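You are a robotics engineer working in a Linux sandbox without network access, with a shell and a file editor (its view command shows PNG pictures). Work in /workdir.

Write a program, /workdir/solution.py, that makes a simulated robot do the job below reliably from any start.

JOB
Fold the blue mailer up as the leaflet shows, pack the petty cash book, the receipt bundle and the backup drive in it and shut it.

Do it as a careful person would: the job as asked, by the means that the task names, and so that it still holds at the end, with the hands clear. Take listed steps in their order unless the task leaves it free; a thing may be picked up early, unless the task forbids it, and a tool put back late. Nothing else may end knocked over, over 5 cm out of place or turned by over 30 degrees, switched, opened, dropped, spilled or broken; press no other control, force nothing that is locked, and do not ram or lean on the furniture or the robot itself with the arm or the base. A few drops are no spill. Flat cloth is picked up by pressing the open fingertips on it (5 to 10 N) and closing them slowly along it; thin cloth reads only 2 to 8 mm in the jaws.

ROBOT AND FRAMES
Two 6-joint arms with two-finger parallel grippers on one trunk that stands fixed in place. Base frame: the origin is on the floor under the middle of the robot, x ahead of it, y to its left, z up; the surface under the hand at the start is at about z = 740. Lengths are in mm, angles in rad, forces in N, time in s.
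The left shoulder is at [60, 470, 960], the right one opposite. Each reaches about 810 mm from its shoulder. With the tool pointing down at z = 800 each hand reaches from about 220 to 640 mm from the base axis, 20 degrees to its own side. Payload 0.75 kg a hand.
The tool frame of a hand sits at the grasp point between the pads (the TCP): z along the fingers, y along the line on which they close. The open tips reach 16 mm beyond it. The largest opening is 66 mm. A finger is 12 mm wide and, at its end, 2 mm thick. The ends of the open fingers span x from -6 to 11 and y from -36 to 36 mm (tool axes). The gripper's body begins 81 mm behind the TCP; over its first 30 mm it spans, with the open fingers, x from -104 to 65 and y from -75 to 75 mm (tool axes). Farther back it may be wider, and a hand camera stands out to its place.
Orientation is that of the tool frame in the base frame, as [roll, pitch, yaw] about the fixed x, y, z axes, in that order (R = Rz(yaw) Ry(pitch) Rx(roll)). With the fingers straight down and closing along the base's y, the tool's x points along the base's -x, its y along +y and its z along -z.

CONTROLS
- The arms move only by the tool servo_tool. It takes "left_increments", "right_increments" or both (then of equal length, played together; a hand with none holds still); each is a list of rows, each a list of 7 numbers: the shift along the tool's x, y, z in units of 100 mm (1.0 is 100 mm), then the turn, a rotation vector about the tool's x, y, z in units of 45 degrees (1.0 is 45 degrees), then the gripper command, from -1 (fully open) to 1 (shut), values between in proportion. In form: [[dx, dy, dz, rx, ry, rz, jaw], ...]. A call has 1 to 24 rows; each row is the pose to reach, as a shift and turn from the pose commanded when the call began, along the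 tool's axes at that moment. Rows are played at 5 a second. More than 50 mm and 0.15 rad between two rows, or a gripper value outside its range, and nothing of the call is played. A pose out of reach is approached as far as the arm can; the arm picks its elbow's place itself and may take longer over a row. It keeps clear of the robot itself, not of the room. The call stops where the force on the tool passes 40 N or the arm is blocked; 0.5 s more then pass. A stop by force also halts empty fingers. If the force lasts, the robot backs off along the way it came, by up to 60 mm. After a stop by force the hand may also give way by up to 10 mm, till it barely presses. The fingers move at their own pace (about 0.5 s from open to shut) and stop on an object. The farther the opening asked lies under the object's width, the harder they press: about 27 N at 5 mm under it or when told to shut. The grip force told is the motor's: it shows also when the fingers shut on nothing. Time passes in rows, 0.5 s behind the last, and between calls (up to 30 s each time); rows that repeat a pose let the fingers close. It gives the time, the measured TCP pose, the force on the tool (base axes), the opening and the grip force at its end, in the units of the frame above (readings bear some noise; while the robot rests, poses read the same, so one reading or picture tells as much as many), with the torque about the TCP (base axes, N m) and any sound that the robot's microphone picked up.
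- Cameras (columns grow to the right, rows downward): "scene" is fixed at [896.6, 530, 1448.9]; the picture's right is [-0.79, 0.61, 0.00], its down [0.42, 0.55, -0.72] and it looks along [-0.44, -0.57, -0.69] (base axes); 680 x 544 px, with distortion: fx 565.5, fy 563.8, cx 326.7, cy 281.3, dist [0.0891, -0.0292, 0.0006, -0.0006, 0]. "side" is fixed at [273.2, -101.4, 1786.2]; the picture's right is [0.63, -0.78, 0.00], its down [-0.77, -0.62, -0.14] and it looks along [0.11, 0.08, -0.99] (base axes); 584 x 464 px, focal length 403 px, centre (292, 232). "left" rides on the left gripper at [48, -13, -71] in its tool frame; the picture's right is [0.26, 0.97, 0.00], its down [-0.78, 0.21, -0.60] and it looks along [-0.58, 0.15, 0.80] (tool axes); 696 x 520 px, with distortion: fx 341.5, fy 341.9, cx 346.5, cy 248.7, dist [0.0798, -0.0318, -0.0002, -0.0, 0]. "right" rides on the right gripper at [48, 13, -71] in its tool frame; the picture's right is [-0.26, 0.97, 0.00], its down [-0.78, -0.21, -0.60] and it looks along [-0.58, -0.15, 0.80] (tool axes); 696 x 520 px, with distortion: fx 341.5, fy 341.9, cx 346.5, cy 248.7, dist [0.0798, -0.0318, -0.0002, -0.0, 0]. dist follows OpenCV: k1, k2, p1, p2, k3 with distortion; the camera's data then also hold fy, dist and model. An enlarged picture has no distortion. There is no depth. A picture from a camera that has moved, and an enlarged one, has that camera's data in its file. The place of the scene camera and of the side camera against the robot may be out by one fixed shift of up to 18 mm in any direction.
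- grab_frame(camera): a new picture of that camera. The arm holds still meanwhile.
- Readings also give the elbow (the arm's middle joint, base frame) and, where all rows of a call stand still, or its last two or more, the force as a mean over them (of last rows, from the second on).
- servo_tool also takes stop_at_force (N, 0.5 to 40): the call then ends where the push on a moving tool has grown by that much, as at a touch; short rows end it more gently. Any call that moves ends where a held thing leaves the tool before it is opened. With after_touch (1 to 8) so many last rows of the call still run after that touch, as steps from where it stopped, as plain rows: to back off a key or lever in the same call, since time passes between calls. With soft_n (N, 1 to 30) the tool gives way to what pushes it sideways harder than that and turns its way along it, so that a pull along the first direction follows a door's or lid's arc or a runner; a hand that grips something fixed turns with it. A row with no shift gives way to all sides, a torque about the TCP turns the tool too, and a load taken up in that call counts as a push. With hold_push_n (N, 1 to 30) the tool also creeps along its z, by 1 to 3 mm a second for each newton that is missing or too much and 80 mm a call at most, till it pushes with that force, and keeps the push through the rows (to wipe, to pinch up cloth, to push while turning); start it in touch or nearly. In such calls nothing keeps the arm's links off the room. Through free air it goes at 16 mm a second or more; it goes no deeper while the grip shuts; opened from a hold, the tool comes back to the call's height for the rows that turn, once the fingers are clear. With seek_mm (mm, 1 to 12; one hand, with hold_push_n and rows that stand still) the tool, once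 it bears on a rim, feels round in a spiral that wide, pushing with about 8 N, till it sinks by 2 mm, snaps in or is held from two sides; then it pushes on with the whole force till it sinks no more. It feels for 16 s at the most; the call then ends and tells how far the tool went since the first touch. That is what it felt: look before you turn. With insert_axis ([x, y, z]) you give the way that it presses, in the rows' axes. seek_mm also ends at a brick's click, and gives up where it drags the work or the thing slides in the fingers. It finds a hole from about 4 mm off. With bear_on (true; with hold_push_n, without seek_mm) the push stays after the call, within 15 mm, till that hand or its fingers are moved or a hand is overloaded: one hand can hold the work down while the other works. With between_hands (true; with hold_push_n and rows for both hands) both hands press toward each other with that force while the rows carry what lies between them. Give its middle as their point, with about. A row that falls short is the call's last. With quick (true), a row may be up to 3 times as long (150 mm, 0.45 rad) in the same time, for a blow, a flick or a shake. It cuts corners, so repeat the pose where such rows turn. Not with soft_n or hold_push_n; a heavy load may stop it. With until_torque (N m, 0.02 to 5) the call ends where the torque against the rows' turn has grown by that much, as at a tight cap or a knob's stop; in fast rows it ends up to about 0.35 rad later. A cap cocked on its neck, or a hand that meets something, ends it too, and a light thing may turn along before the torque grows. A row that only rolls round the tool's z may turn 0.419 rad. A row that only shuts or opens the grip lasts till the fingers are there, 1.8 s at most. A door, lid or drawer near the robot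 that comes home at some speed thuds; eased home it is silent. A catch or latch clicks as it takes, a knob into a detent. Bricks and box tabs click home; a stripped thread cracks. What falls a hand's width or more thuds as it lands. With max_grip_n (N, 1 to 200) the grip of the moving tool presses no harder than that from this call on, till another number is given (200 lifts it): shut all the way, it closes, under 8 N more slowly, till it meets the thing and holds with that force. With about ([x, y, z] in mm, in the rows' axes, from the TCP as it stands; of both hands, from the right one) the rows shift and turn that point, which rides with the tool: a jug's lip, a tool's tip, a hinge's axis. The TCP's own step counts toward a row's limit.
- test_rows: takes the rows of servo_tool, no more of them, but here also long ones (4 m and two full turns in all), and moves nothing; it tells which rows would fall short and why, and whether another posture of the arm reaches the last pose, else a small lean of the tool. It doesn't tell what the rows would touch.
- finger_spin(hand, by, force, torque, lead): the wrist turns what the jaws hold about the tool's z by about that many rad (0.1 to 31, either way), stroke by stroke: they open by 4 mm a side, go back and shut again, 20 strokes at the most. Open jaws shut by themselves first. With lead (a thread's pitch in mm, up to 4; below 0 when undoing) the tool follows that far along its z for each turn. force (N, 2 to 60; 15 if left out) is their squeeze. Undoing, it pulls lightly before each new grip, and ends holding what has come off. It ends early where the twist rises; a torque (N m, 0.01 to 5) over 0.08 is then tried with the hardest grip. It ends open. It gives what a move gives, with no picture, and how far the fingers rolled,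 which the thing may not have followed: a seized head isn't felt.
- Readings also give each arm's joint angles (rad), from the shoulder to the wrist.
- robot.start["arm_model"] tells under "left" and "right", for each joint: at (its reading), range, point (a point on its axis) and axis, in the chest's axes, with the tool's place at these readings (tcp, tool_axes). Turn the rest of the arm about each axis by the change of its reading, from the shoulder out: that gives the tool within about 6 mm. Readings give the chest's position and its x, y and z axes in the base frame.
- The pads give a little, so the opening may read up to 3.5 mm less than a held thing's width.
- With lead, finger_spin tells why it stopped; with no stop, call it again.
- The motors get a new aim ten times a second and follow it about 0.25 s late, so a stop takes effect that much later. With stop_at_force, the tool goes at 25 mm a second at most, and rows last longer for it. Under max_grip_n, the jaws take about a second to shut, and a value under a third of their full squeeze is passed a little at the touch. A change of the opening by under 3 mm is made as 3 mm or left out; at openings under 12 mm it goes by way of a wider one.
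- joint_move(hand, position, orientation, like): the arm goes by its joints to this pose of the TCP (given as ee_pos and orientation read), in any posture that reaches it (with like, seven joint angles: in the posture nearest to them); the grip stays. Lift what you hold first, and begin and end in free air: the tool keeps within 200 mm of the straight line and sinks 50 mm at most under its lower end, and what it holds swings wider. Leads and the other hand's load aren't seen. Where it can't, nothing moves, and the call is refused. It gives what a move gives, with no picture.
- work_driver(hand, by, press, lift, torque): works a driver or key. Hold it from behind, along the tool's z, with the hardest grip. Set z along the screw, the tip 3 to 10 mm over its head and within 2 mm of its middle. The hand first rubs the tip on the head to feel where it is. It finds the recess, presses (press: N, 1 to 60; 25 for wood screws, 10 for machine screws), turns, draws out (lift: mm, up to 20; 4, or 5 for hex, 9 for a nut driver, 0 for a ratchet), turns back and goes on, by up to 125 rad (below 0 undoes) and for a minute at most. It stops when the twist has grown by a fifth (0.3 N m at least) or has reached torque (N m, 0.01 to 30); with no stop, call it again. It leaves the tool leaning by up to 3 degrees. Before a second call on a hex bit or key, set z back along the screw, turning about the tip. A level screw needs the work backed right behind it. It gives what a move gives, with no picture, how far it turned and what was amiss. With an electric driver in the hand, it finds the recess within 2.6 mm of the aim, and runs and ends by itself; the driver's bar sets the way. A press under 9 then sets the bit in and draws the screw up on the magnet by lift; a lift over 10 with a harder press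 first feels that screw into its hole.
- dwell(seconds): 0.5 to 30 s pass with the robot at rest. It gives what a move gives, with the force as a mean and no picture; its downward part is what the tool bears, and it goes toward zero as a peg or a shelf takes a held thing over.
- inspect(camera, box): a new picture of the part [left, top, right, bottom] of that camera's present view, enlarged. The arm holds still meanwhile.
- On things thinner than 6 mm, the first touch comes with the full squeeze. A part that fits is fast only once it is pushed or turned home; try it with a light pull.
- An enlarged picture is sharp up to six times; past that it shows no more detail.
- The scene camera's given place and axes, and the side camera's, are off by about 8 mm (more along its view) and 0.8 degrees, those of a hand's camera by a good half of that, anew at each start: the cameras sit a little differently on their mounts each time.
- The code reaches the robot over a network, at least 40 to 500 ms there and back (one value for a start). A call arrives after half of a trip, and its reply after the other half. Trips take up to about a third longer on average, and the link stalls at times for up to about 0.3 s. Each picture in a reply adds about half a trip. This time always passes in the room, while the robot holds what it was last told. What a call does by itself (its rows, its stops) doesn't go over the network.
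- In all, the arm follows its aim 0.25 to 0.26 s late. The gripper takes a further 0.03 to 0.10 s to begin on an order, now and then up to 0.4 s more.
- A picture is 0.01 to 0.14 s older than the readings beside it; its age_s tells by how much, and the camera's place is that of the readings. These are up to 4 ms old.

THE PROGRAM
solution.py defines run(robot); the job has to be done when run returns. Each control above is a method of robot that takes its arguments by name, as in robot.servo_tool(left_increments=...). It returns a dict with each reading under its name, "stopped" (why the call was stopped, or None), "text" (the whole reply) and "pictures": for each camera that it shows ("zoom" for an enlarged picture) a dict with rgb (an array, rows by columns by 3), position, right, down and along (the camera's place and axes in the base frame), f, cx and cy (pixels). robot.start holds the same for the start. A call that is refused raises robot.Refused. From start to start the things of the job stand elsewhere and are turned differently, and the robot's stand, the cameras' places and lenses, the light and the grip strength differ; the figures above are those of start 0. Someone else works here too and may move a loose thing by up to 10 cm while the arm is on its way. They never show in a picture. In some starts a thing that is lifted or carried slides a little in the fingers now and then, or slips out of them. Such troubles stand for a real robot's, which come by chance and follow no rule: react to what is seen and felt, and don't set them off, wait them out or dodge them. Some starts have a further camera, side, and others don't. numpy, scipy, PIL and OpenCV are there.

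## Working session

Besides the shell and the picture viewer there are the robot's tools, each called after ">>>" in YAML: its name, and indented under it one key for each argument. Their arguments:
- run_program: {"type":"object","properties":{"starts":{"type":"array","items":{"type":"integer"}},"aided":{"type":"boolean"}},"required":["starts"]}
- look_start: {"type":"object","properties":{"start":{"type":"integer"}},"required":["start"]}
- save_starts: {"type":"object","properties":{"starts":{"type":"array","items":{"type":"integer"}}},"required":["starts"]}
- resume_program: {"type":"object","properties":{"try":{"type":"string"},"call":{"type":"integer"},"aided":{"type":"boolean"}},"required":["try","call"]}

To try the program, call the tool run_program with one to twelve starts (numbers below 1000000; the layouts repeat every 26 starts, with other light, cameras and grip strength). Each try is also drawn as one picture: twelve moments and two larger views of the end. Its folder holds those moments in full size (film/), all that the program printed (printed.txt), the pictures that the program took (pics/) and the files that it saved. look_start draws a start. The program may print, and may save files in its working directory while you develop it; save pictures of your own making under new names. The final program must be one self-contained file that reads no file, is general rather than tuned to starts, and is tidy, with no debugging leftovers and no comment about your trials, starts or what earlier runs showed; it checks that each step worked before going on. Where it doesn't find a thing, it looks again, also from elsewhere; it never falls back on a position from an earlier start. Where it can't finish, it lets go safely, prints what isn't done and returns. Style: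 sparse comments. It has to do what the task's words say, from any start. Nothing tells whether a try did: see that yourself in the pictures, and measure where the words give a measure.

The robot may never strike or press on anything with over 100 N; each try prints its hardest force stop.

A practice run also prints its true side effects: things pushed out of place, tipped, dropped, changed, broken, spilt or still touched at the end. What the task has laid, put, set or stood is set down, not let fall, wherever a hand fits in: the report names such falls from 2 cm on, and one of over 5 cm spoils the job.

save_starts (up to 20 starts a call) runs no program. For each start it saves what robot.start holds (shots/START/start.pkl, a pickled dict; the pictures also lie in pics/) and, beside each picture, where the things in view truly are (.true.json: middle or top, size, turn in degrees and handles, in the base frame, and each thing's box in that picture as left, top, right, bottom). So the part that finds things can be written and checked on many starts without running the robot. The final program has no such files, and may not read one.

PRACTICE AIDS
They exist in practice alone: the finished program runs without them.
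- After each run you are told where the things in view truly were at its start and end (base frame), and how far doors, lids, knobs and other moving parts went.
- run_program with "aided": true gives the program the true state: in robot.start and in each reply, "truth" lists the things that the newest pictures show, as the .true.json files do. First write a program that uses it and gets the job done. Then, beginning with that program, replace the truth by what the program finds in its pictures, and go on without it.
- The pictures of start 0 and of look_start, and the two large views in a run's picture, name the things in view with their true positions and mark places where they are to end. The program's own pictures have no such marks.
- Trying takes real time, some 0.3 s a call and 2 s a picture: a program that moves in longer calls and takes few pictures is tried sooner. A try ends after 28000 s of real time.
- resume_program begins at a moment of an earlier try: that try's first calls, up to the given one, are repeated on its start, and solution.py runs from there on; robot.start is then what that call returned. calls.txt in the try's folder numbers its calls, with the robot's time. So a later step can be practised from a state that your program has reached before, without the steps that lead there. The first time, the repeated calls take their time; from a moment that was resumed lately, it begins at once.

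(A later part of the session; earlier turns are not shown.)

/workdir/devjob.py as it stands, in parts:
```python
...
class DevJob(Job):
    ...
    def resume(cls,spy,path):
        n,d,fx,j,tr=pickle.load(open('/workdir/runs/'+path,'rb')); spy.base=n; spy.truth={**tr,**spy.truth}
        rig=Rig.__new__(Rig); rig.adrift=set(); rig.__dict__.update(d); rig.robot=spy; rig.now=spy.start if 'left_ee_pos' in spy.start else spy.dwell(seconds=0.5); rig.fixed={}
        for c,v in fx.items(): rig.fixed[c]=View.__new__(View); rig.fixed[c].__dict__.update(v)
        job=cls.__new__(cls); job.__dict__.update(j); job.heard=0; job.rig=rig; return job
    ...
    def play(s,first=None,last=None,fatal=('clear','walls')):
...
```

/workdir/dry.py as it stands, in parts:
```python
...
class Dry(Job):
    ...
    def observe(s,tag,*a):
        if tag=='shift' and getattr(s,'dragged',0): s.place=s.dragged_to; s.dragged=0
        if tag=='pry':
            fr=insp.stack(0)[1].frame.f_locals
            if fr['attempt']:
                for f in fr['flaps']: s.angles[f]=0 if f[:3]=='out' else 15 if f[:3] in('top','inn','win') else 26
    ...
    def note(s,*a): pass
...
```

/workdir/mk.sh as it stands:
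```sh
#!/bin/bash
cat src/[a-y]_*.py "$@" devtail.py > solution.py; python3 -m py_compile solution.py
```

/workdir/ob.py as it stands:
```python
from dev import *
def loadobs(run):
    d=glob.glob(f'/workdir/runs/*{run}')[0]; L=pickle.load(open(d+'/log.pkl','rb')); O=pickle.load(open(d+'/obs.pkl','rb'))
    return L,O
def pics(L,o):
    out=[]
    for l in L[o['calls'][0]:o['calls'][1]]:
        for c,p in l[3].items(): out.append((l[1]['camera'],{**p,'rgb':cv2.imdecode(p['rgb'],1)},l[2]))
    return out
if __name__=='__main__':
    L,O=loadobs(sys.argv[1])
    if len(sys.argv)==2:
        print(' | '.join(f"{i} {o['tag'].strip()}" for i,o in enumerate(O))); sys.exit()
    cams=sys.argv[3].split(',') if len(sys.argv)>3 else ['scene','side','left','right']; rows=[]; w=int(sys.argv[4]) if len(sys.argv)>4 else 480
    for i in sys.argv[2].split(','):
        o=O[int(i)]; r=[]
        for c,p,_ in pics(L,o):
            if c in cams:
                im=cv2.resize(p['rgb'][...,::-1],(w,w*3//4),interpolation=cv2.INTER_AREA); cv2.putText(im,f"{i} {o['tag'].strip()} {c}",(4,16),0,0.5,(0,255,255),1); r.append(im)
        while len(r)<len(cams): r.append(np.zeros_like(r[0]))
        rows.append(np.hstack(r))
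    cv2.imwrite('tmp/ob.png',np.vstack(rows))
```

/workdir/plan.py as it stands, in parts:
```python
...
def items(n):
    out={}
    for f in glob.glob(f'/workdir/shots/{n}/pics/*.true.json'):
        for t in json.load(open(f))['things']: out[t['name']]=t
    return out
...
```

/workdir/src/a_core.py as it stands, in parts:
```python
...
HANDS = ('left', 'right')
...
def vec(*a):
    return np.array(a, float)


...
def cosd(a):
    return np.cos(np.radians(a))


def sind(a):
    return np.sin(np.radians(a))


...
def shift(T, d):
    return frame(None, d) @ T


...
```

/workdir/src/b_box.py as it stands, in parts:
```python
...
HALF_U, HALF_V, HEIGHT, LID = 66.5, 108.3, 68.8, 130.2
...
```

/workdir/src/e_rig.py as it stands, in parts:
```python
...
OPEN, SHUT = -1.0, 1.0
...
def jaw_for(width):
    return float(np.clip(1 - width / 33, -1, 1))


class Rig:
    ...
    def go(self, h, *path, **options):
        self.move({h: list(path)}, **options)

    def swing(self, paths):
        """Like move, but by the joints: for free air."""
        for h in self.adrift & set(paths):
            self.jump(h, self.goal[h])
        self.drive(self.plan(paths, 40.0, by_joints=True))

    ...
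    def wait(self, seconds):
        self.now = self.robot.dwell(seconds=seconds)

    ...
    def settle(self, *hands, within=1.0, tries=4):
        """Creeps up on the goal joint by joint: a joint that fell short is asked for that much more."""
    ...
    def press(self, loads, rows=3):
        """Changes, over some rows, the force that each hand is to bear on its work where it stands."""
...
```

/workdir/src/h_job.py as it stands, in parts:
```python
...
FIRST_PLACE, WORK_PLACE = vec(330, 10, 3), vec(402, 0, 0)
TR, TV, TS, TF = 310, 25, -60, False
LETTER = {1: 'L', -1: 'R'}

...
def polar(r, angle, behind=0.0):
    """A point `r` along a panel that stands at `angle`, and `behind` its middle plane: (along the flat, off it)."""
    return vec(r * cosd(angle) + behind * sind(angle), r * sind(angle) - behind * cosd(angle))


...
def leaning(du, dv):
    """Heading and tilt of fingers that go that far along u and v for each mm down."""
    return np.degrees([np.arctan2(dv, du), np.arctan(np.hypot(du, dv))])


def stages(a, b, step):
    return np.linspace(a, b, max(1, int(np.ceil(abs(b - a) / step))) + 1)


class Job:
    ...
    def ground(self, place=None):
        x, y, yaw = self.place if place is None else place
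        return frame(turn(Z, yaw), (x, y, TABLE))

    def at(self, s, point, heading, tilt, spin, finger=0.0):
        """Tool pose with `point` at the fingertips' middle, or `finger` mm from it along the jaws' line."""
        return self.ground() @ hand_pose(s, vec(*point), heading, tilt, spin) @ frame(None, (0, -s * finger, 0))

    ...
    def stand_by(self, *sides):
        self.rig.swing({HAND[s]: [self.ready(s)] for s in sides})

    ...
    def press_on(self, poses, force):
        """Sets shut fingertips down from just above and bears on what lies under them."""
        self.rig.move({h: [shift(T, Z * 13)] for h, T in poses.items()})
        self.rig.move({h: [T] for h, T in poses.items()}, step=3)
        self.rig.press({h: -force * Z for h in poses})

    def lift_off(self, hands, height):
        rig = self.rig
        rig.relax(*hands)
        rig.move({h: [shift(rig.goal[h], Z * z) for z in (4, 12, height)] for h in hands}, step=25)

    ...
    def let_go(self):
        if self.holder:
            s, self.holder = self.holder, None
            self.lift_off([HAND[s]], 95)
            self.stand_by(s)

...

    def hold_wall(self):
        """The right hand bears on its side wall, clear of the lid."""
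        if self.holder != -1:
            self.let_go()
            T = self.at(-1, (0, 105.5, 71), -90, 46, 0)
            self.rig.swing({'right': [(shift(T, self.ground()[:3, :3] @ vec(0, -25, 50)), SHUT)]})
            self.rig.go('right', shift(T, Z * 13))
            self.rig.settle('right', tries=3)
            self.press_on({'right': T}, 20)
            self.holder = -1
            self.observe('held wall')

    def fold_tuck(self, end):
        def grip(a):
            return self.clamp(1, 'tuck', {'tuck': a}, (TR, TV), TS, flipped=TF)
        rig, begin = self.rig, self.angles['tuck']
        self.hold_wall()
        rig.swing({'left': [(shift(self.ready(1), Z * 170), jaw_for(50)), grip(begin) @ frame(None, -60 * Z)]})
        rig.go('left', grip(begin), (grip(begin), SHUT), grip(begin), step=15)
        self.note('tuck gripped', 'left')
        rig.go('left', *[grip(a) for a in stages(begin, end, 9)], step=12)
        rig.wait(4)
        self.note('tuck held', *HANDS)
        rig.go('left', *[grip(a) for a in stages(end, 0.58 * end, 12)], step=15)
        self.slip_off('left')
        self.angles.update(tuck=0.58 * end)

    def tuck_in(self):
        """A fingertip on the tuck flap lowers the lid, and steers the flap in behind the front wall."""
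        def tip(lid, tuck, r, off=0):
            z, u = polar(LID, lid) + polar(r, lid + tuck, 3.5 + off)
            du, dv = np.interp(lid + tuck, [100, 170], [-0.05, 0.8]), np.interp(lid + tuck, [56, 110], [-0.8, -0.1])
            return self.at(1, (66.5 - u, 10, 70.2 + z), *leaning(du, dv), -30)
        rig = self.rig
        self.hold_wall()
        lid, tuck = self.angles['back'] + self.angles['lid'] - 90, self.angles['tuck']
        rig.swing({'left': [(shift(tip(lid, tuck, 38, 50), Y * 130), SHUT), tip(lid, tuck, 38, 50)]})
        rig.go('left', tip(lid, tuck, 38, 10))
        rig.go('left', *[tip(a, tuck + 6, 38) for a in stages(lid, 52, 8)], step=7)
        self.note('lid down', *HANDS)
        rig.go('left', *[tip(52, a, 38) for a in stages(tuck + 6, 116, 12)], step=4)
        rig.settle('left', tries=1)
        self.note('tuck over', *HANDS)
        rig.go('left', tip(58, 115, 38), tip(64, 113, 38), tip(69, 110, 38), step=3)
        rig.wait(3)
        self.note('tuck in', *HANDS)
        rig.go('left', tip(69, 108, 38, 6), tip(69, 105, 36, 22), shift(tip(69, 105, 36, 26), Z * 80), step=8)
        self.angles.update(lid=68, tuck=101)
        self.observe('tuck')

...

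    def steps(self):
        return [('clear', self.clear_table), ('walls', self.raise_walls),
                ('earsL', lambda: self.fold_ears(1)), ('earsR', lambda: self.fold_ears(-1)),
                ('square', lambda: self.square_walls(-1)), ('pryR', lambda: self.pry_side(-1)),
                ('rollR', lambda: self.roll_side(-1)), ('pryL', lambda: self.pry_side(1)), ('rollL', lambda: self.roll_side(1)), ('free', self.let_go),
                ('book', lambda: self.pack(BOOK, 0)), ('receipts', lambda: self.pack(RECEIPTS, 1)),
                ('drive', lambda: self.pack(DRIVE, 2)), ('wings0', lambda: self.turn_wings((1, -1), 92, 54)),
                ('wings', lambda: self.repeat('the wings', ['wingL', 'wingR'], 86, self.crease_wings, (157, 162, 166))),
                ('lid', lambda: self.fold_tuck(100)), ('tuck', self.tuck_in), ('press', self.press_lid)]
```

View /workdir/tmp/ob.png

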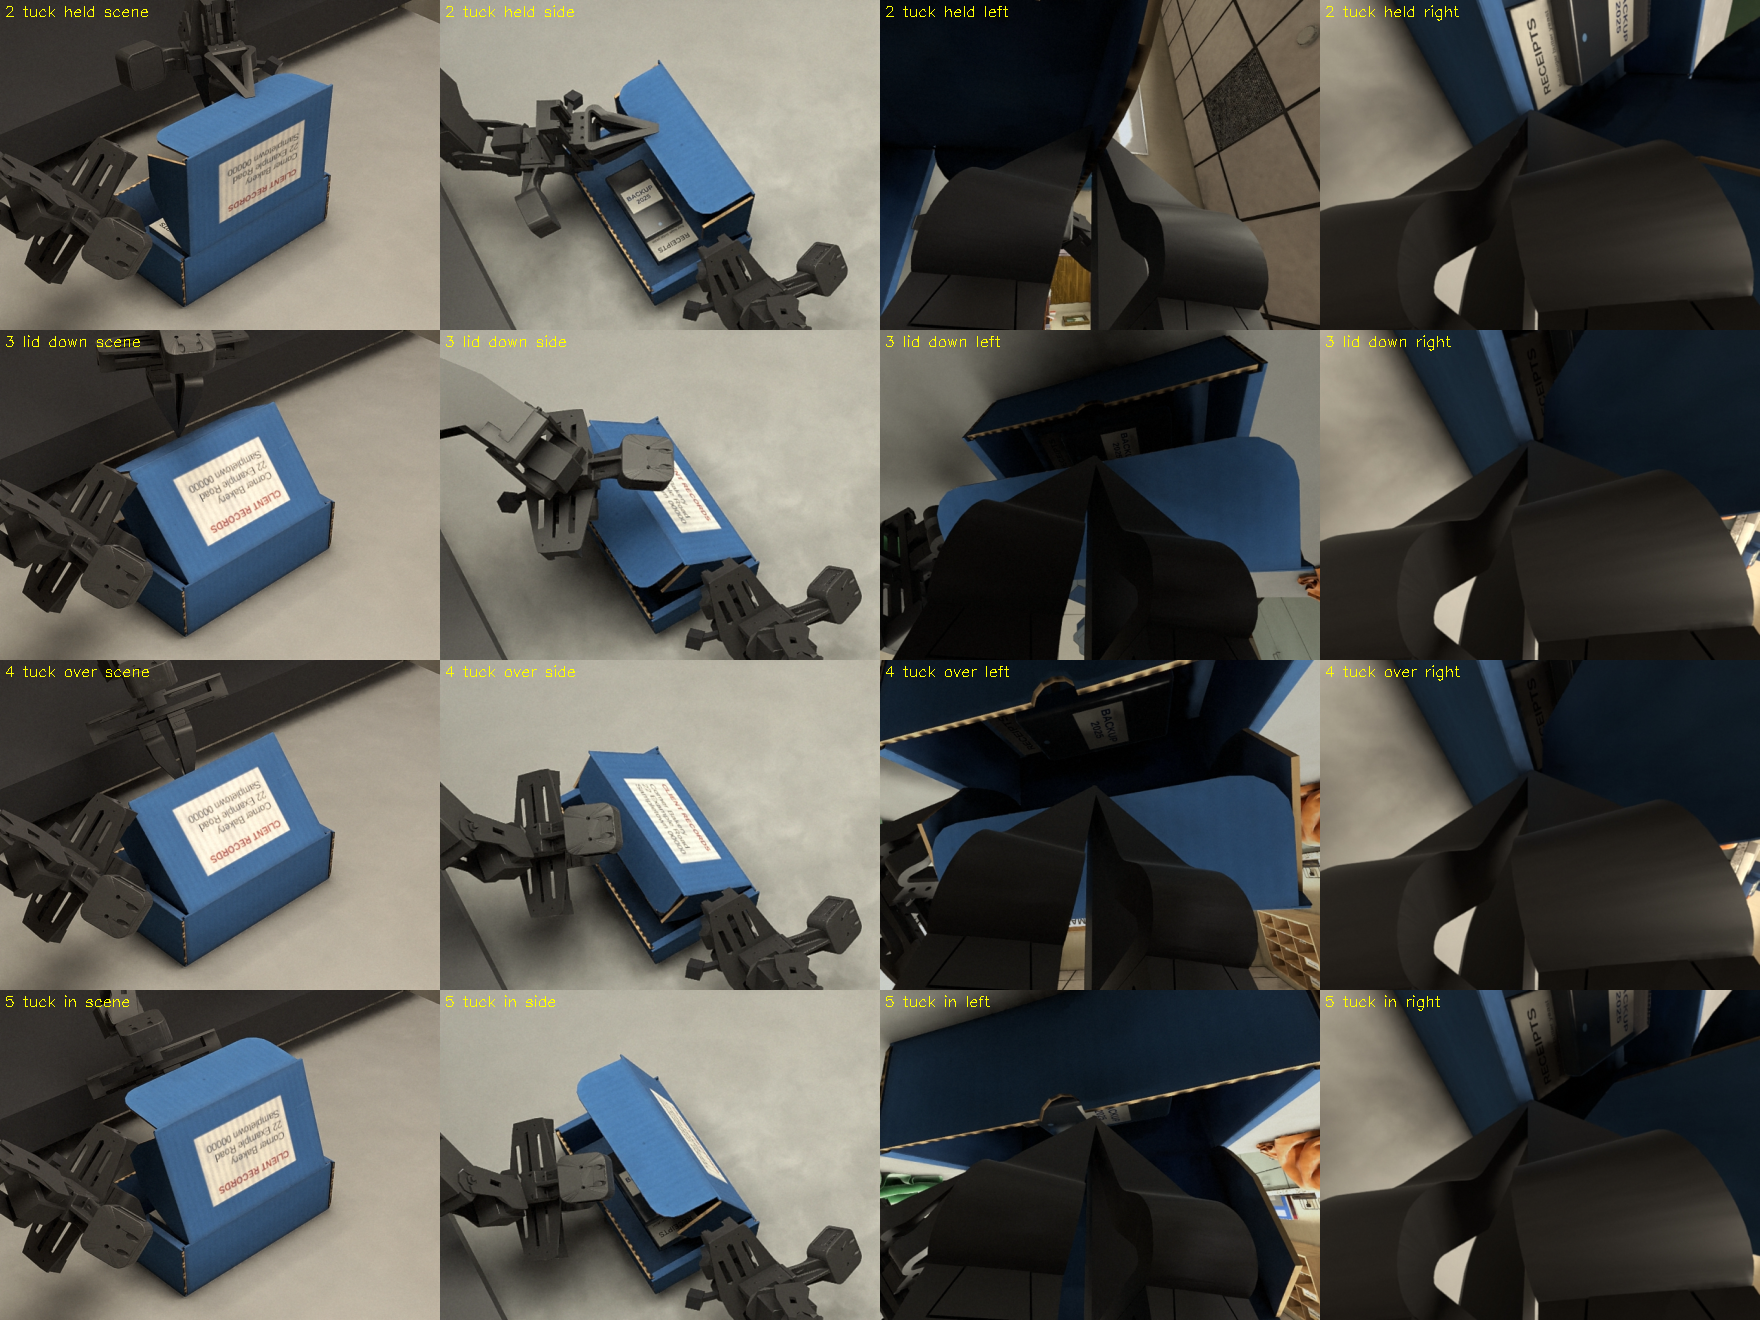

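```bash
cd /workdir; python3 - <<'E'
p='src/h_job.py'; s=open(p).read()
a=s.index("    def tuck_in(self):"); b=s.index("    def steps(self):")
s=s[:a]+'''    def shut_lid(self):
        """One finger steers the tuck flap in behind the front wall while the other presses the lid down."""
        def astride(lid, tuck, above=0):
            z, u = polar(LID, lid) + polar(40, lid + tuck, 1.4)
            lean = np.interp(lid, [30, 65], [0, 22])
            gap = np.clip((40 * sind(tuck) + 1.4) / cosd(lid - lean), np.interp(lid, [20, 45], [64, 44]), 64)
            angles = leaning(np.tan(np.radians(lean)), np.interp(lid, [0, 45], [-0.8, -0.1]))
            return self.at(1, (66.5 - u, 25, 70.2 + z + above), *angles, -90, -gap / 2), jaw_for(gap)

        def on_lid(lid, r=100, lean=0, above=0):
            z, u = polar(r, lid, 1.4)
            return self.at(1, (66.5 - u, 25, 70.2 + z + above), *leaning(np.tan(np.radians(lean)), -0.1), -90, 33), OPEN
        rig = self.rig
        self.hold_wall()
        lid, tuck = self.angles['back'] + self.angles['lid'] - 90, self.angles['tuck']
        over, jaw = astride(lid, tuck, 45)
        rig.swing({'left': [(shift(over, Y * 130), jaw), over]})
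        rig.go('left', astride(lid, tuck, 12))
        rig.go('left', *[astride(a, np.interp(a, [0, 30, 45, 55], [tuck + 4, 76, 92, 112])) for a in stages(lid, 55, 5)],
               step=6)
        rig.settle('left', tries=1)
        self.note('tuck over', *HANDS)
        rig.go('left', astride(60, 113), astride(65, 113), astride(70, 110), step=3)
        self.note('tuck in', *HANDS)
        rig.go('left', on_lid(70, 86, 14), on_lid(71), step=4)
        self.note('opened', *HANDS)
        rig.go('left', *[on_lid(a) for a in stages(71, 91, 5)], step=4)
        self.note('down', *HANDS)
        rig.press({'left': -12 * Z})
        rig.wait(5)
        self.note('pressed', 'left')
        self.lift_off(['left'], 80)
        self.angles.update(lid=90, tuck=90)
        self.stand_by(1)
        self.observe('lid')

'''+s[b:]
s=s.replace("('tuck', self.tuck_in), ('press', self.press_lid)]","('tuck', self.shut_lid), ('end', self.let_go)]")
open(p,'w').write(s)
E
python3 dry.py 2 tuck end; cat > e19.py <<'E'
def experiment(robot):
    job=DevJob.resume(robot,'047_start2/ck_lid.pkl'); job.play(first='tuck',fatal=True)
    job.rig.wait(10); job.observe('later')
E
```

```text
== tuck 740 298
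754 shut_lid:514 {'l.rail-tuck': -3}
== end 776 310
time 781.250000000001 313
```

```bash
cd /workdir; ./mk.sh devjob.py e19.py
```

```text
(no output)
```

>>> resume_program:
  try: "047_start2"
  call: 744
  aided: true

```text
start 2: the program ran to its end; ended at 905 s after 45 calls; force stops 0; side effects: none; picture: runs/048_start2/film.png
truly, at the start (base frame, mm): blue mailer middle [264.0, 54.0, 741.0], turned -69.0 degrees; petty cash book middle [600.0, -235.0, 748.0], turned 26.0 degrees; blue mailer inside top [268.0, 55.0, 743.0], turned -69.0 degrees; receipt bundle middle [402.0, -329.0, 748.0], turned -112.0 degrees; backup drive middle [633.0, 212.0, 748.0], turned -52.0 degrees; blue mailer back wall middle [358.0, 91.0, 741.0], turned to -0.0 degrees (shut 90.0, open 0.0); blue mailer left back ear middle [308.0, 216.0, 741.0], turned to 0.0 degrees (shut 90.0, open 0.0); blue mailer lid middle [451.0, 126.0, 741.0], turned to 0.0 degrees (shut 90.0, open 0.0); blue mailer left outer wall middle [212.0, 187.0, 741.0], turned to 0.0 degrees (shut 90.0, open 0.0); blue mailer left lid wing middle [407.0, 242.0, 741.0], turned to 0.0 degrees (shut 90.0, open 0.0); blue mailer right back ear middle [406.0, -36.0, 741.0], turned to 0.0 degrees (shut 90.0, open 0.0); blue mailer left wall top middle [198.0, 223.0, 741.0], turned to 0.0 degrees (shut 90.0, open 0.0); blue mailer right lid wing middle [496.0, 12.0, 741.0], turned to 0.0 degrees (shut 90.0, open 0.0); blue mailer front wall middle [170.0, 17.0, 741.0], turned to 0.0 degrees (shut 90.0, open 0.0); blue mailer right outer wall middle [316.0, -79.0, 741.0], turned to 0.0 degrees (shut 90.0, open 0.0); blue mailer right inner wall middle [343.0, -149.0, 741.0], turned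 to 0.0 degrees (shut 90.0, open 0.0)
truly, at the end (base frame, mm): blue mailer middle [342.0, -78.0, 741.0], turned -69.0 degrees; petty cash book middle [338.0, -92.0, 751.0], turned 20.0 degrees; blue mailer inside top [346.0, -77.0, 743.0], turned -69.0 degrees; receipt bundle middle [321.0, -54.0, 766.0], turned -159.0 degrees; backup drive middle [315.0, -65.0, 781.0], turned 21.0 degrees; blue mailer right wall top middle [380.0, -177.0, 811.0], turned to 87.9 degrees (shut 90.0, open 0.0); blue mailer right lid wing middle [377.0, -168.0, 782.0], turned to 92.4 degrees (shut 90.0, open 0.0); blue mailer right front ear middle [346.0, -190.0, 775.0], turned to 89.6 degrees (shut 90.0, open 0.0); blue mailer right outer wall middle [381.0, -180.0, 776.0], turned to 89.6 degrees (shut 90.0, open 0.0); blue mailer right inner wall middle [379.0, -173.0, 777.0], turned to 91.5 degrees (shut 90.0, open 0.0); blue mailer lid middle [343.0, -78.0, 808.0], turned to 91.2 degrees (shut 90.0, open 0.0); blue mailer front wall middle [280.0, -103.0, 776.0], turned to 89.4 degrees (shut 90.0, open 0.0); blue mailer tuck flap middle [283.0, -101.0, 775.0], turned to 88.5 degrees (shut 90.0, open 0.0); blue mailer back wall middle [404.0, -55.0, 776.0], turned to 90.9 degrees (shut 90.0, open 0.0); blue mailer left wall top middle [305.0, 20.0, 810.0], turned to 91.1 degrees (shut 90.0, open 0.0); blue mailer left outer wall middle [303.0, 23.0, 776.0], turned to 89.6 degrees (shut 90.0, open 0.0)
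truly, parts that move: blue mailer back wall turns from 90 (shut) to 0 (open) degrees: -0 at the start, -0 to 91.1 on the way, 90.9 at the end; blue mailer left back ear turns from 90 (shut) to 0 (open) degrees: 0 at the start, 0 to 0 on the way, 0 at the end; blue mailer lid turns from 90 (shut) to 0 (open) degrees: 0 at the start, -1.4 to 91.2 on the way, 91.2 at the end; blue mailer left outer wall turns from 90 (shut) to 0 (open) degrees: 0 at the start, 0 to 89.6 on the way, 89.6 at the end; blue mailer left lid wing turns from 90 (shut) to 0 (open) degrees: 0 at the start, 0 to 92.7 on the way, 89.2 at the end; blue mailer right back ear turns from 90 (shut) to 0 (open) degrees: 0 at the start, 0 to 89.6 on the way, 89.6 at the end; blue mailer left wall top turns from 90 (shut) to 0 (open) degrees: 0 at the start, 0 to 92.2 on the way, 91.1 at the end; blue mailer right lid wing turns from 90 (shut) to 0 (open) degrees: 0 at the start, 0 to 92.7 on the way, 92.4 at the end
END 893.8 {'front': 89, 'back': 91, 'lid': 91, 'tuck': 89, 'earBL': 90, 'earFL': 90, 'wingL': 93, 'outerL': 90, 'topL': 92, 'innerL': 87, 'earBR': 90, 'earFR': 90, 'wingR': 93, 'outerR': 90, 'topR': 95, 'innerR': 84}
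```

```bash
cd /workdir; cat runs/048*/trace.txt; python3 ob.py $(basename runs/048*)
```

```text
== tuck
866   tuck over [397 5 2.4] lid=55 tuck=107 |l p[-30  23 115] m[-3 -3  3] F[-4 -1  8] w50 |r p[   1 -104   72] m[1 1 1] F[ 1  3 18] w0
869   tuck in [397 5 2.4] lid=72 tuck=104 |l p[-34  22  87] m[-4 -4  1] F[-2  0  6] w58 |r p[   2 -104   72] m[1 1 1] F[ 2  1 20] w0
873   opened [397 5 2.4]  |l p[-59  26 104] m[2 1 0] F[-4  7  1] w65 |r p[   1 -104   72] m[1 1 1] F[ 0  2 19] w0
877   down [397 5 2.4] lid=91 tuck=88 |l p[-64  25  72] m[2 0 2] F[ 1 -2  4] w65 |r p[   1 -104   72] m[1 1 1] F[ 1  2 19] w0
884   pressed [397 5 2.4]  |l p[-65  25  71] m[2 0 1] F[ 4 -4 17] w65
889 lid [397 5 2.4] 
MARK tuck call 781
== end
MARK end call 784
904 later [342 -78 20.9] wingL=89 topR=88 innerR=92
0 tuck over | 1 tuck in | 2 opened | 3 down | 4 pressed | 5 lid | 6 later
```

```bash
cd /workdir; tail -12 runs/048_start2/calls.txt | cut -c1-220; python3 ob.py 048_start2 1,5,6 scene,side,left,right 440
```

```text
778 888.8 s inspect
779 888.9 s inspect
780 889.0 s grab_frame
781 889.1 s grab_frame
782 889.9 s servo_tool
783 891.7 s servo_tool
784 893.8 s servo_tool
785 904.4 s dwell
786 904.5 s inspect
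787 904.5 s inspect
788 904.6 s grab_frame
789 904.8 s grab_frame
```

View /workdir/tmp/ob.png

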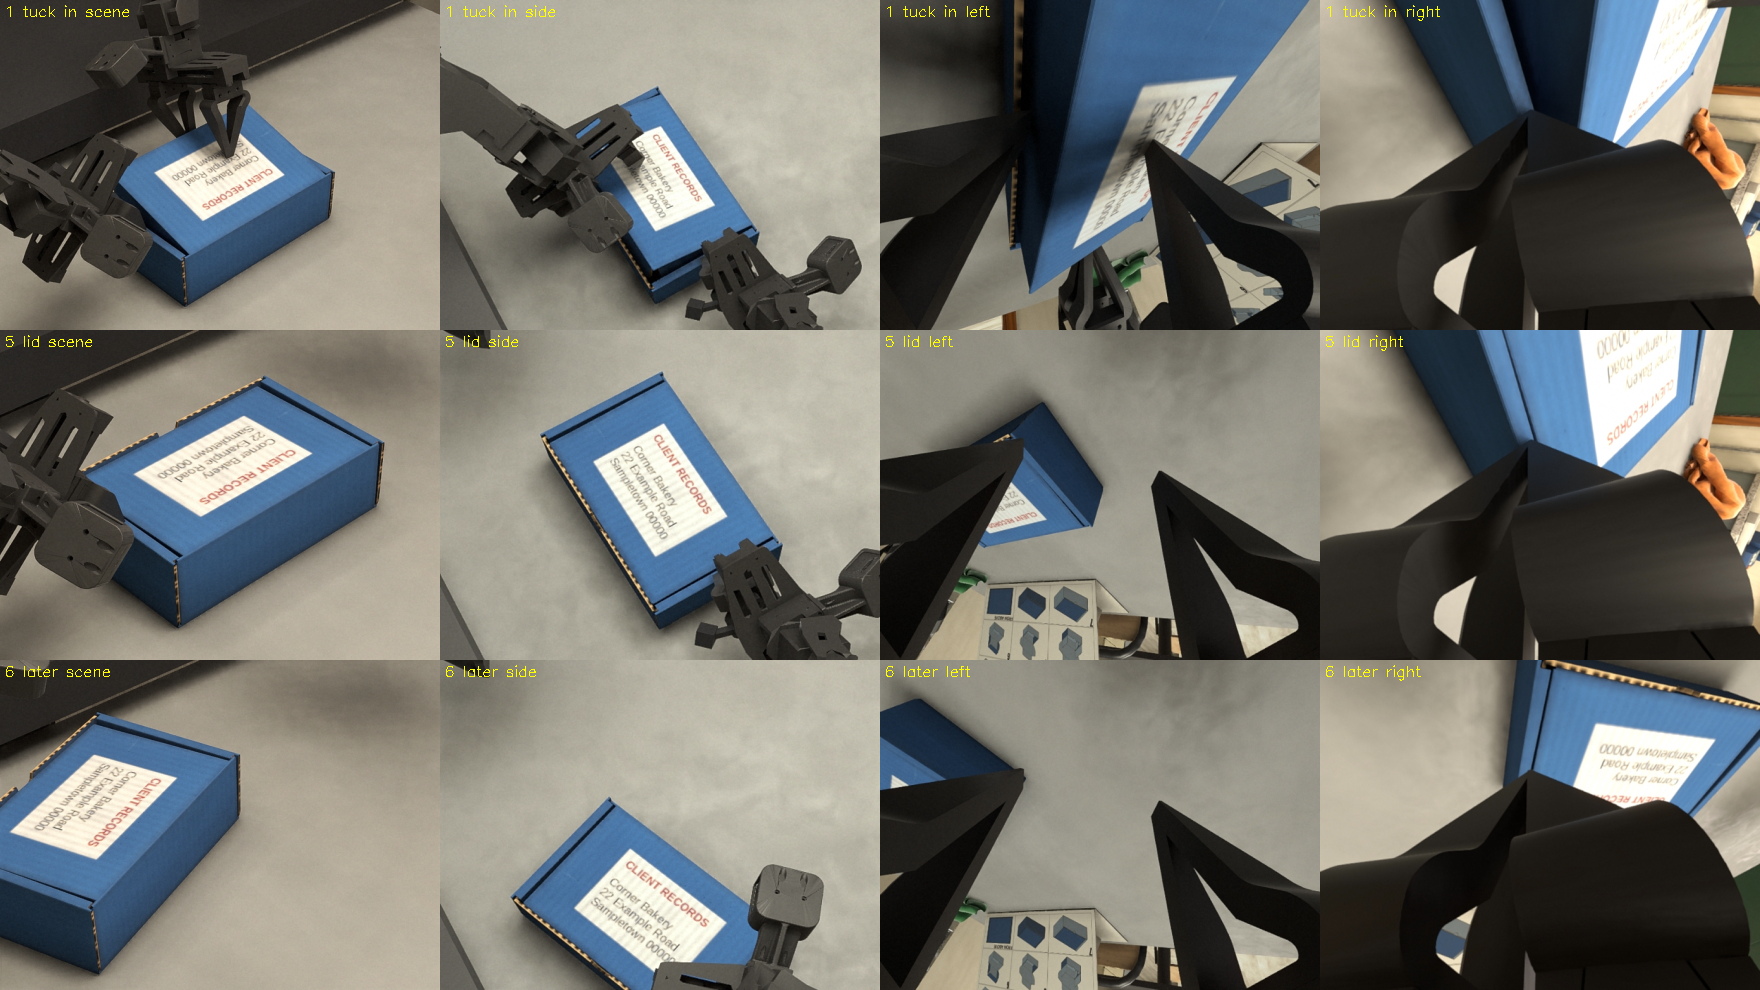

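```bash
cd /workdir; ls runs/048_start2/film; python3 - <<'E'
from ob import *
L,O=loadobs('048_start2')
for l in L[-9:-4]:
    print(l[0],l[2]['stopped'],l[2]['time'],l[2]['right_ee_pos'],l[2]['right_force'],l[2]['right_gripper_width'],l[2]['right_finger_force'],[t for t in l[2]['text'].split('\n') if not t.startswith(('left','right','chest','time'))][:3])
E
```

```text
00_820s.png
01_820s.png
02_820s.png
03_865s.png
04_865s.png
05_865s.png
06_865s.png
07_865s.png
08_865s.png
09_905s.png
10_905s.png
11_905s.pngTraceback (most recent call last):
  File "<stdin>", line 4, in <module>
KeyError: 'time'
```

View /workdir/runs/048_start2/film.png

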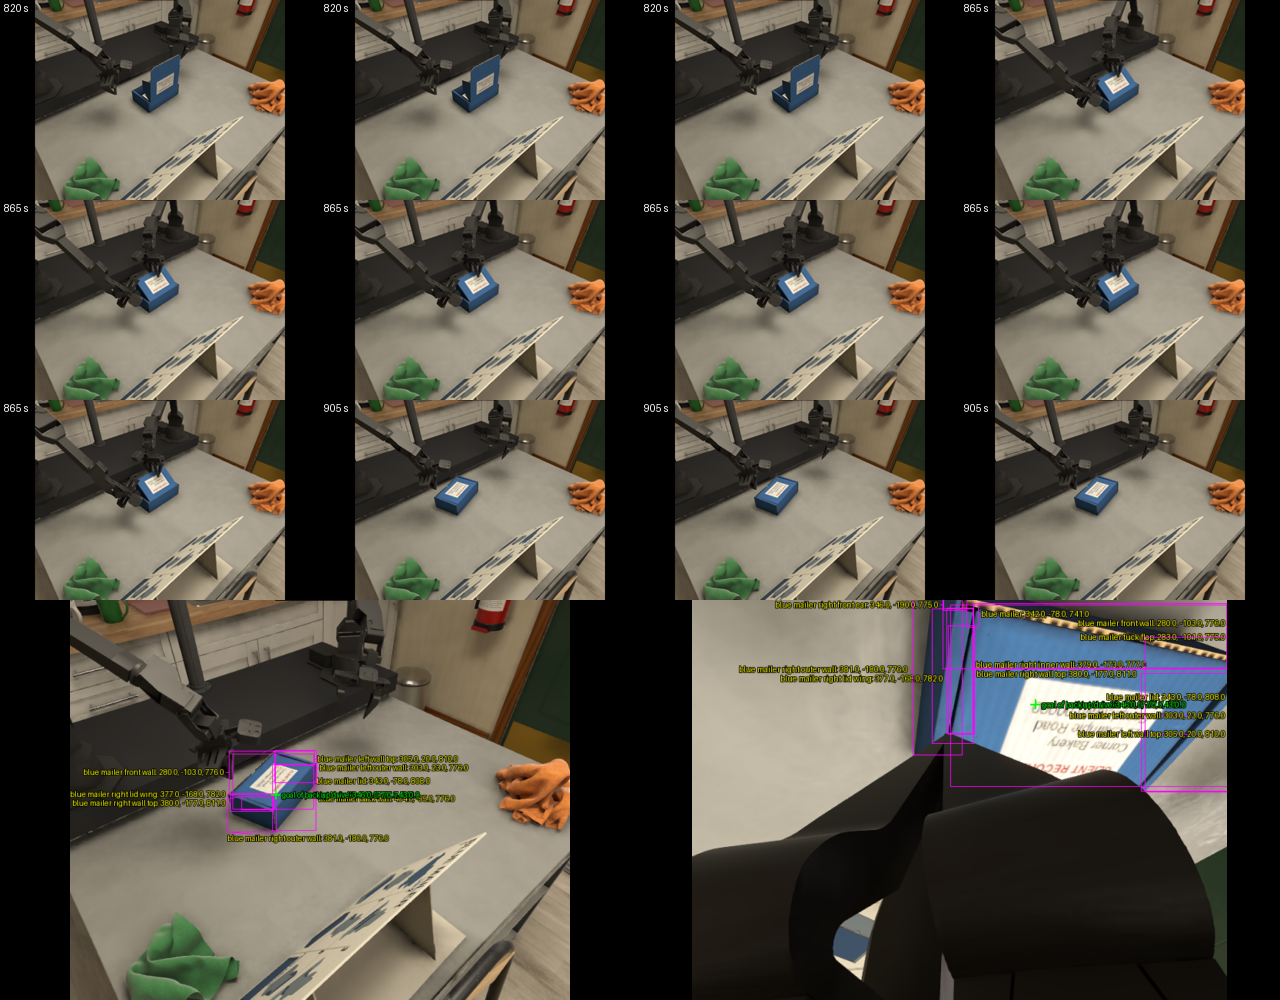

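```bash
cd /workdir; python3 - <<'E'
from ob import *
L,O=loadobs('048_start2')
for l in L[-14:-4]+L[1:3]:
    r=l[2]
    if 'right_ee_pos' in r: print(l[0],r['stopped'],r['time'],r['right_ee_pos'],r['right_force'],r['right_gripper_width'],r['right_finger_force'],[t for t in r['text'].split('\n') if not t.startswith(('left','right','chest','time'))][:3])
L,O=loadobs('047_start2')
for l in L[0:8]:
    r=l[2]
    if 'right_ee_pos' in r: print(l[0],r['stopped'],r['time'],r['right_ee_pos'],r['right_force'],r['right_gripper_width'],r['right_finger_force'],[t for t in r['text'].split('\n') if not t.startswith(('left','right','chest','time'))][:3])
for o in O[:3]: print({k:(t.get('now'),t['centre']) for k,t in o['truth'].items() if 'right' in k and 'wall' in k})
E
```

```text
servo_tool None 886.7 [412.7, -111.5, 825.9] [0.3, 1.1, 19.3] 0.0 25.9 []
servo_tool None 888.7 [412.7, -111.5, 825.9] [0.8, 1.4, 20.3] 0.0 25.7 []
servo_tool None 889.9 [412.5, -111.4, 825.9] [-1.7, 0.2, -0.4] 0.0 25.7 []
servo_tool None 891.7 [408.5, -114.0, 916.5] [-1.1, 0.8, -6.5] 0.0 25.5 []
servo_tool None 893.8 [358.7, -205.0, 897.4] [4.8, 3.6, -0.2] 0.0 24.2 []
dwell None 904.4 [356.9, -206.0, 898.0] [2.8, 1.8, -1.5] 0.0 24.4 []
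servo_tool None 854.6 [412.8, -111.5, 825.9] [1.0, 3.6, 19.3] 0.0 25.8 []
servo_tool None 855.6 [412.8, -111.5, 825.9] [2.1, 2.4, 18.9] 0.0 25.2 []
start None 820.5 [362.4, -204.4, 897.7] [5.8, 3.7, -0.6] 55.3 0.1 ['taken']
servo_tool None 822.8 [410.2, -139.7, 872.9] [-5.5, -1.3, 1.1] 0.0 25.2 []
servo_tool None 823.7 [411.0, -113.7, 837.0] [-3.9, -4.1, 2.2] 0.0 23.7 []
servo_tool None 824.5 [411.9, -112.4, 837.2] [-6.1, -3.2, 2.3] 0.0 24.8 []
servo_tool None 825.2 [411.7, -112.1, 837.4] [-5.4, -3.7, 1.7] 0.0 24.6 []
servo_tool None 826.8 [412.1, -111.2, 826.8] [-2.7, -2.3, 6.0] 0.0 24.3 []
servo_tool None 828.0 [412.9, -111.4, 826.5] [3.7, 1.4, 19.0] 0.0 24.5 []
{'right outer wall': (89.6, [402.0, -103.0, 776.0]), 'right inner wall': (84.8, [401.0, -96.0, 776.0]), 'right wall top': (94.6, [402.0, -100.0, 810.0])}
{'right outer wall': (89.6, [402.0, -103.0, 776.0]), 'right inner wall': (84.6, [401.0, -96.0, 776.0]), 'right wall top': (94.8, [402.0, -100.0, 810.0])}
{'right outer wall': (89.6, [402.0, -103.0, 776.0]), 'right inner wall': (84.6, [401.0, -96.0, 776.0]), 'right wall top': (94.8, [401.0, -100.0, 810.0])}
```

```bash
cd /workdir; python3 - <<'E'
p='src/h_job.py'; s=open(p).read()
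a=s.index("    def hold_wall(self):"); b=s.index("    def fold_tuck(self")
s=s[:a]+'''    def hold_wall(self):
        """The right hand lays both open fingertips on its side wall, clear of the lid."""
        if self.holder != -1:
            self.let_go()
            T = self.at(-1, (0, 104, 76), -90, 70, -90)
            self.rig.swing({'right': [(shift(T, self.ground()[:3, :3] @ vec(0, -25, 50)), OPEN)]})
            self.rig.go('right', shift(T, Z * 13))
            self.rig.settle('right', tries=3)
            self.press_on({'right': T}, 13)
            self.holder = -1
            self.observe('held wall')

'''+s[b:]
s=s.replace("(66.5 - u, 25, 70.2 + z + above)","(66.5 - u, 5, 70.2 + z + above)")
s=s.replace("TR, TV, TS, TF = 310, 25, -60, False\n","").replace("(TR, TV), TS, flipped=TF)","(310, 25), -60)")
open(p,'w').write(s)
E
python3 dry.py 2 lid tuck end; cat > e19.py <<'E'
def experiment(robot):
    job=DevJob.resume(robot,'045_start2/ck_wings.pkl'); job.play(first='lid',fatal=True)
    job.rig.wait(3); job.observe('later')
E
```

```text
== lid 712 286
== tuck 741 298
752 shut_lid:513 {'l.cam-tuck': 6}
756 shut_lid:513 {'l.rail-tuck': -3}
== end 777 310
time 783.8500000000009 313
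```

```bash
cd /workdir; ./mk.sh devjob.py e19.py
```

```text
(no output)
```

>>> resume_program:
  try: "045_start2"
  call: 719
  aided: true

```text
start 2: the program ran to its end; ended at 902 s after 72 calls; force stops 0; side effects: none; picture: runs/049_start2/film.png
truly, at the start (base frame, mm): blue mailer middle [264.0, 54.0, 741.0], turned -69.0 degrees; petty cash book middle [600.0, -235.0, 748.0], turned 26.0 degrees; blue mailer inside top [268.0, 55.0, 743.0], turned -69.0 degrees; receipt bundle middle [402.0, -329.0, 748.0], turned -112.0 degrees; backup drive middle [633.0, 212.0, 748.0], turned -52.0 degrees; blue mailer back wall middle [358.0, 91.0, 741.0], turned to -0.0 degrees (shut 90.0, open 0.0); blue mailer left back ear middle [308.0, 216.0, 741.0], turned to 0.0 degrees (shut 90.0, open 0.0); blue mailer lid middle [451.0, 126.0, 741.0], turned to 0.0 degrees (shut 90.0, open 0.0); blue mailer left outer wall middle [212.0, 187.0, 741.0], turned to 0.0 degrees (shut 90.0, open 0.0); blue mailer left lid wing middle [407.0, 242.0, 741.0], turned to 0.0 degrees (shut 90.0, open 0.0); blue mailer right back ear middle [406.0, -36.0, 741.0], turned to 0.0 degrees (shut 90.0, open 0.0); blue mailer left wall top middle [198.0, 223.0, 741.0], turned to 0.0 degrees (shut 90.0, open 0.0); blue mailer right lid wing middle [496.0, 12.0, 741.0], turned to 0.0 degrees (shut 90.0, open 0.0); blue mailer front wall middle [170.0, 17.0, 741.0], turned to 0.0 degrees (shut 90.0, open 0.0); blue mailer right outer wall middle [316.0, -79.0, 741.0], turned to 0.0 degrees (shut 90.0, open 0.0); blue mailer right inner wall middle [343.0, -149.0, 741.0], turned to 0.0 degrees (shut 90.0, open 0.0)
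truly, at the end (base frame, mm): blue mailer middle [397.0, 5.0, 741.0], turned -88.0 degrees; petty cash book middle [389.0, -6.0, 751.0], turned 2.0 degrees; blue mailer inside top [401.0, 6.0, 743.0], turned -88.0 degrees; receipt bundle middle [389.0, -6.0, 766.0], turned -177.0 degrees; backup drive middle [385.0, 14.0, 781.0], turned 2.0 degrees; blue mailer right wall top middle [402.0, -100.0, 810.0], turned to 94.7 degrees (shut 90.0, open 0.0); blue mailer left wall top middle [392.0, 110.0, 810.0], turned to 92.0 degrees (shut 90.0, open 0.0); blue mailer right front ear middle [365.0, -101.0, 775.0], turned to 89.6 degrees (shut 90.0, open 0.0); blue mailer left front ear middle [356.0, 109.0, 775.0], turned to 89.6 degrees (shut 90.0, open 0.0); blue mailer right outer wall middle [402.0, -103.0, 776.0], turned to 89.6 degrees (shut 90.0, open 0.0); blue mailer left outer wall middle [392.0, 114.0, 776.0], turned to 89.6 degrees (shut 90.0, open 0.0); blue mailer right lid wing middle [401.0, -90.0, 782.0], turned to 92.6 degrees (shut 90.0, open 0.0); blue mailer right inner wall middle [401.0, -96.0, 776.0], turned to 84.7 degrees (shut 90.0, open 0.0); blue mailer left lid wing middle [393.0, 101.0, 782.0], turned to 92.6 degrees (shut 90.0, open 0.0); blue mailer left inner wall middle [393.0, 107.0, 776.0], turned to 87.4 degrees (shut 90.0, open 0.0); blue mailer lid middle [397.0, 5.0, 808.0], turned to 90.9 degrees (shut 90.0, open 0.0)
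truly, parts that move: blue mailer back wall turns from 90 (shut) to 0 (open) degrees: -0 at the start, -0 to 91.1 on the way, 91.1 at the end; blue mailer left back ear turns from 90 (shut) to 0 (open) degrees: 0 at the start, 0 to 89.6 on the way, 89.6 at the end; blue mailer lid turns from 90 (shut) to 0 (open) degrees: 0 at the start, -1.6 to 91 on the way, 90.9 at the end; blue mailer left outer wall turns from 90 (shut) to 0 (open) degrees: 0 at the start, 0 to 89.6 on the way, 89.6 at the end; blue mailer left lid wing turns from 90 (shut) to 0 (open) degrees: 0 at the start, 0 to 92.7 on the way, 92.6 at the end; blue mailer right back ear turns from 90 (shut) to 0 (open) degrees: 0 at the start, 0 to 89.6 on the way, 89.6 at the end; blue mailer left wall top turns from 90 (shut) to 0 (open) degrees: 0 at the start, 0 to 92.1 on the way, 92 at the end; blue mailer right lid wing turns from 90 (shut) to 0 (open) degrees: 0 at the start, 0 to 92.7 on the way, 92.6 at the end
END 897.8 {'front': 89, 'back': 91, 'lid': 91, 'tuck': 89, 'earBL': 90, 'earFL': 90, 'wingL': 93, 'outerL': 90, 'topL': 92, 'innerL': 87, 'earBR': 90, 'earFR': 90, 'wingR': 93, 'outerR': 90, 'topR': 95, 'innerR': 85}
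```

```bash
cd /workdir; cat runs/049*/trace.txt; python3 ob.py $(basename runs/049*)
```

```text
== lid
831 held wall [397 5 2.7] 
837   tuck gripped [397 5 2.7]  |l p[ 74  25 243] m[ 0  0 -2] F[-6  6  0] w2
848   tuck held [397 5 2.7] tuck=98 |l p[ 27  24 197] m[ 0 -1  2] F[-2  4  4] w2 |r p[   2 -102   78] m[1 2 2] F[ 0  1 15] w64
MARK lid call 746
== tuck
868   tuck over [397 5 2.5] lid=58 tuck=110 |l p[-30   2 113] m[-3 -3  0] F[-4 -2  8] w48 |r p[   2 -102   78] m[1 2 2] F[ 1  1 14] w64
872   tuck in [397 5 2.5] lid=72 |l p[-33   3  87] m[-2 -2  1] F[-1 -1  6] w57 |r p[   2 -101   78] m[1 3 2] F[ 0  1 14] w64
876   opened [397 5 2.4] tuck=103 |l p[-58   6 105] m[3 1 1] F[-4  8  0] w66 |r p[   2 -102   78] m[1 2 2] F[ 0  1 16] w64
880   down [397 5 2.4] lid=91 tuck=89 |l p[-64   6  72] m[3 1 2] F[1 0 4] w66 |r p[   2 -102   78] m[1 2 2] F[ 0  0 15] w64
887   pressed [397 5 2.4]  |l p[-64   6  71] m[3 1 1] F[ 5 -5 16] w66
892 lid [397 5 2.5] 
MARK tuck call 783
== end
MARK end call 786
901 later [397 5 2.6] 
0 held wall | 1 tuck gripped | 2 tuck held | 3 tuck over | 4 tuck in | 5 opened | 6 down | 7 pressed | 8 lid | 9 later
```

```bash
cd /workdir
ls -d runs/036* runs/039* runs/04* | tr '\n' ' '; for r in 036_start2 036_start5; do python3 ob.py $r; done; for r in 043_start2 044_start2 045_start2; do python3 ob.py $r; done; du -sh runs; df -h . | tail -1
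```

```text
runs/036_start0 runs/036_start13 runs/036_start15 runs/036_start17 runs/036_start2 runs/036_start3 runs/036_start4 runs/036_start8 runs/039_start2 runs/040_start2 runs/041_start2 runs/042_start2 runs/043_start2 runs/044_start2 runs/045_start2 runs/046_start2 runs/047_start2 runs/048_start2 runs/049_start2 0 cal | 1 items | 2 items | 3 items | 4 items | 5 shift | 6 shift | 7 pry | 8 pried | 9 held | 10 pry | 11 wing | 12 caught | 13 top | 14 shift | 15 shift | 16 pry | 17 pried | 18 held | 19 pry | 20 caught | 21 top | 22 ear | 23 flat | 24 front | 25 front held | 26 the front wall | 27 back | 28 back held | 29 the back wall | 30 earFL held | 31 an ear | 32 earBL held | 33 an ear | 34 held floor | 35 earFR held | 36 an ear | 37 earBR held | 38 an ear | 39 pry | 40 pried | 41 held | 42 pry | 43 roll | 44 roll | 45 roll | 46 pinched | 47 rolled | 48 failed
0 rocked | 1 released | 2 pressed | 3 rolled | 4 held floor | 5 pry | 6 pried | 7 held | 8 pry | 9 failed
0 roll | 1 failed
0 wings | 1 wings held | 2 wings | 3 roll | 4 pinched | 5 rocked | 6 released | 7 pressed | 8 rolled | 9 items | 10 items | 11 gripped | 12 set | 13 packed | 14 items | 15 items | 16 gripped | 17 set | 18 packed | 19 items | 20 items | 21 gripped | 22 set | 23 packed | 24 wings | 25 wings held | 26 wings | 27 wings pinched | 28 the wings
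1.6G	runs
/dev/vda        252G  3.1G   79G   4% /Traceback (most recent call last):
  File "/workdir/ob.py", line 11, in <module>
    L,O=loadobs(sys.argv[1])
        ~~~~~~~^^^^^^^^^^^^^
  File "/workdir/ob.py", line 3, in loadobs
    d=glob.glob(f'/workdir/runs/*{run}')[0]; L=pickle.load(open(d+'/log.pkl','rb')); O=pickle.load(open(d+'/obs.pkl','rb'))
      ~~~~~~~~~~~~~~~~~~~~~~~~~~~~~~~~~~^^^
IndexError: list index out of range
```

```bash
cd /workdir; python3 ob.py 036_start13; python3 ob.py 036_start13 10,22,24,27 scene,side,left,right 460
```

```text
0 cal | 1 items | 2 items | 3 items | 4 items | 5 shift | 6 shift | 7 shift | 8 pry | 9 pried | 10 held | 11 pry | 12 pried | 13 held | 14 pry | 15 pried | 16 held | 17 pry | 18 wing | 19 caught | 20 top | 21 shift | 22 shift | 23 pry | 24 pried | 25 held | 26 pry | 27 caught | 28 top | 29 front | 30 front held | 31 the front wall | 32 front | 33 front held | 34 the front wall | 35 front | 36 front held | 37 the front wall | 38 failed
```

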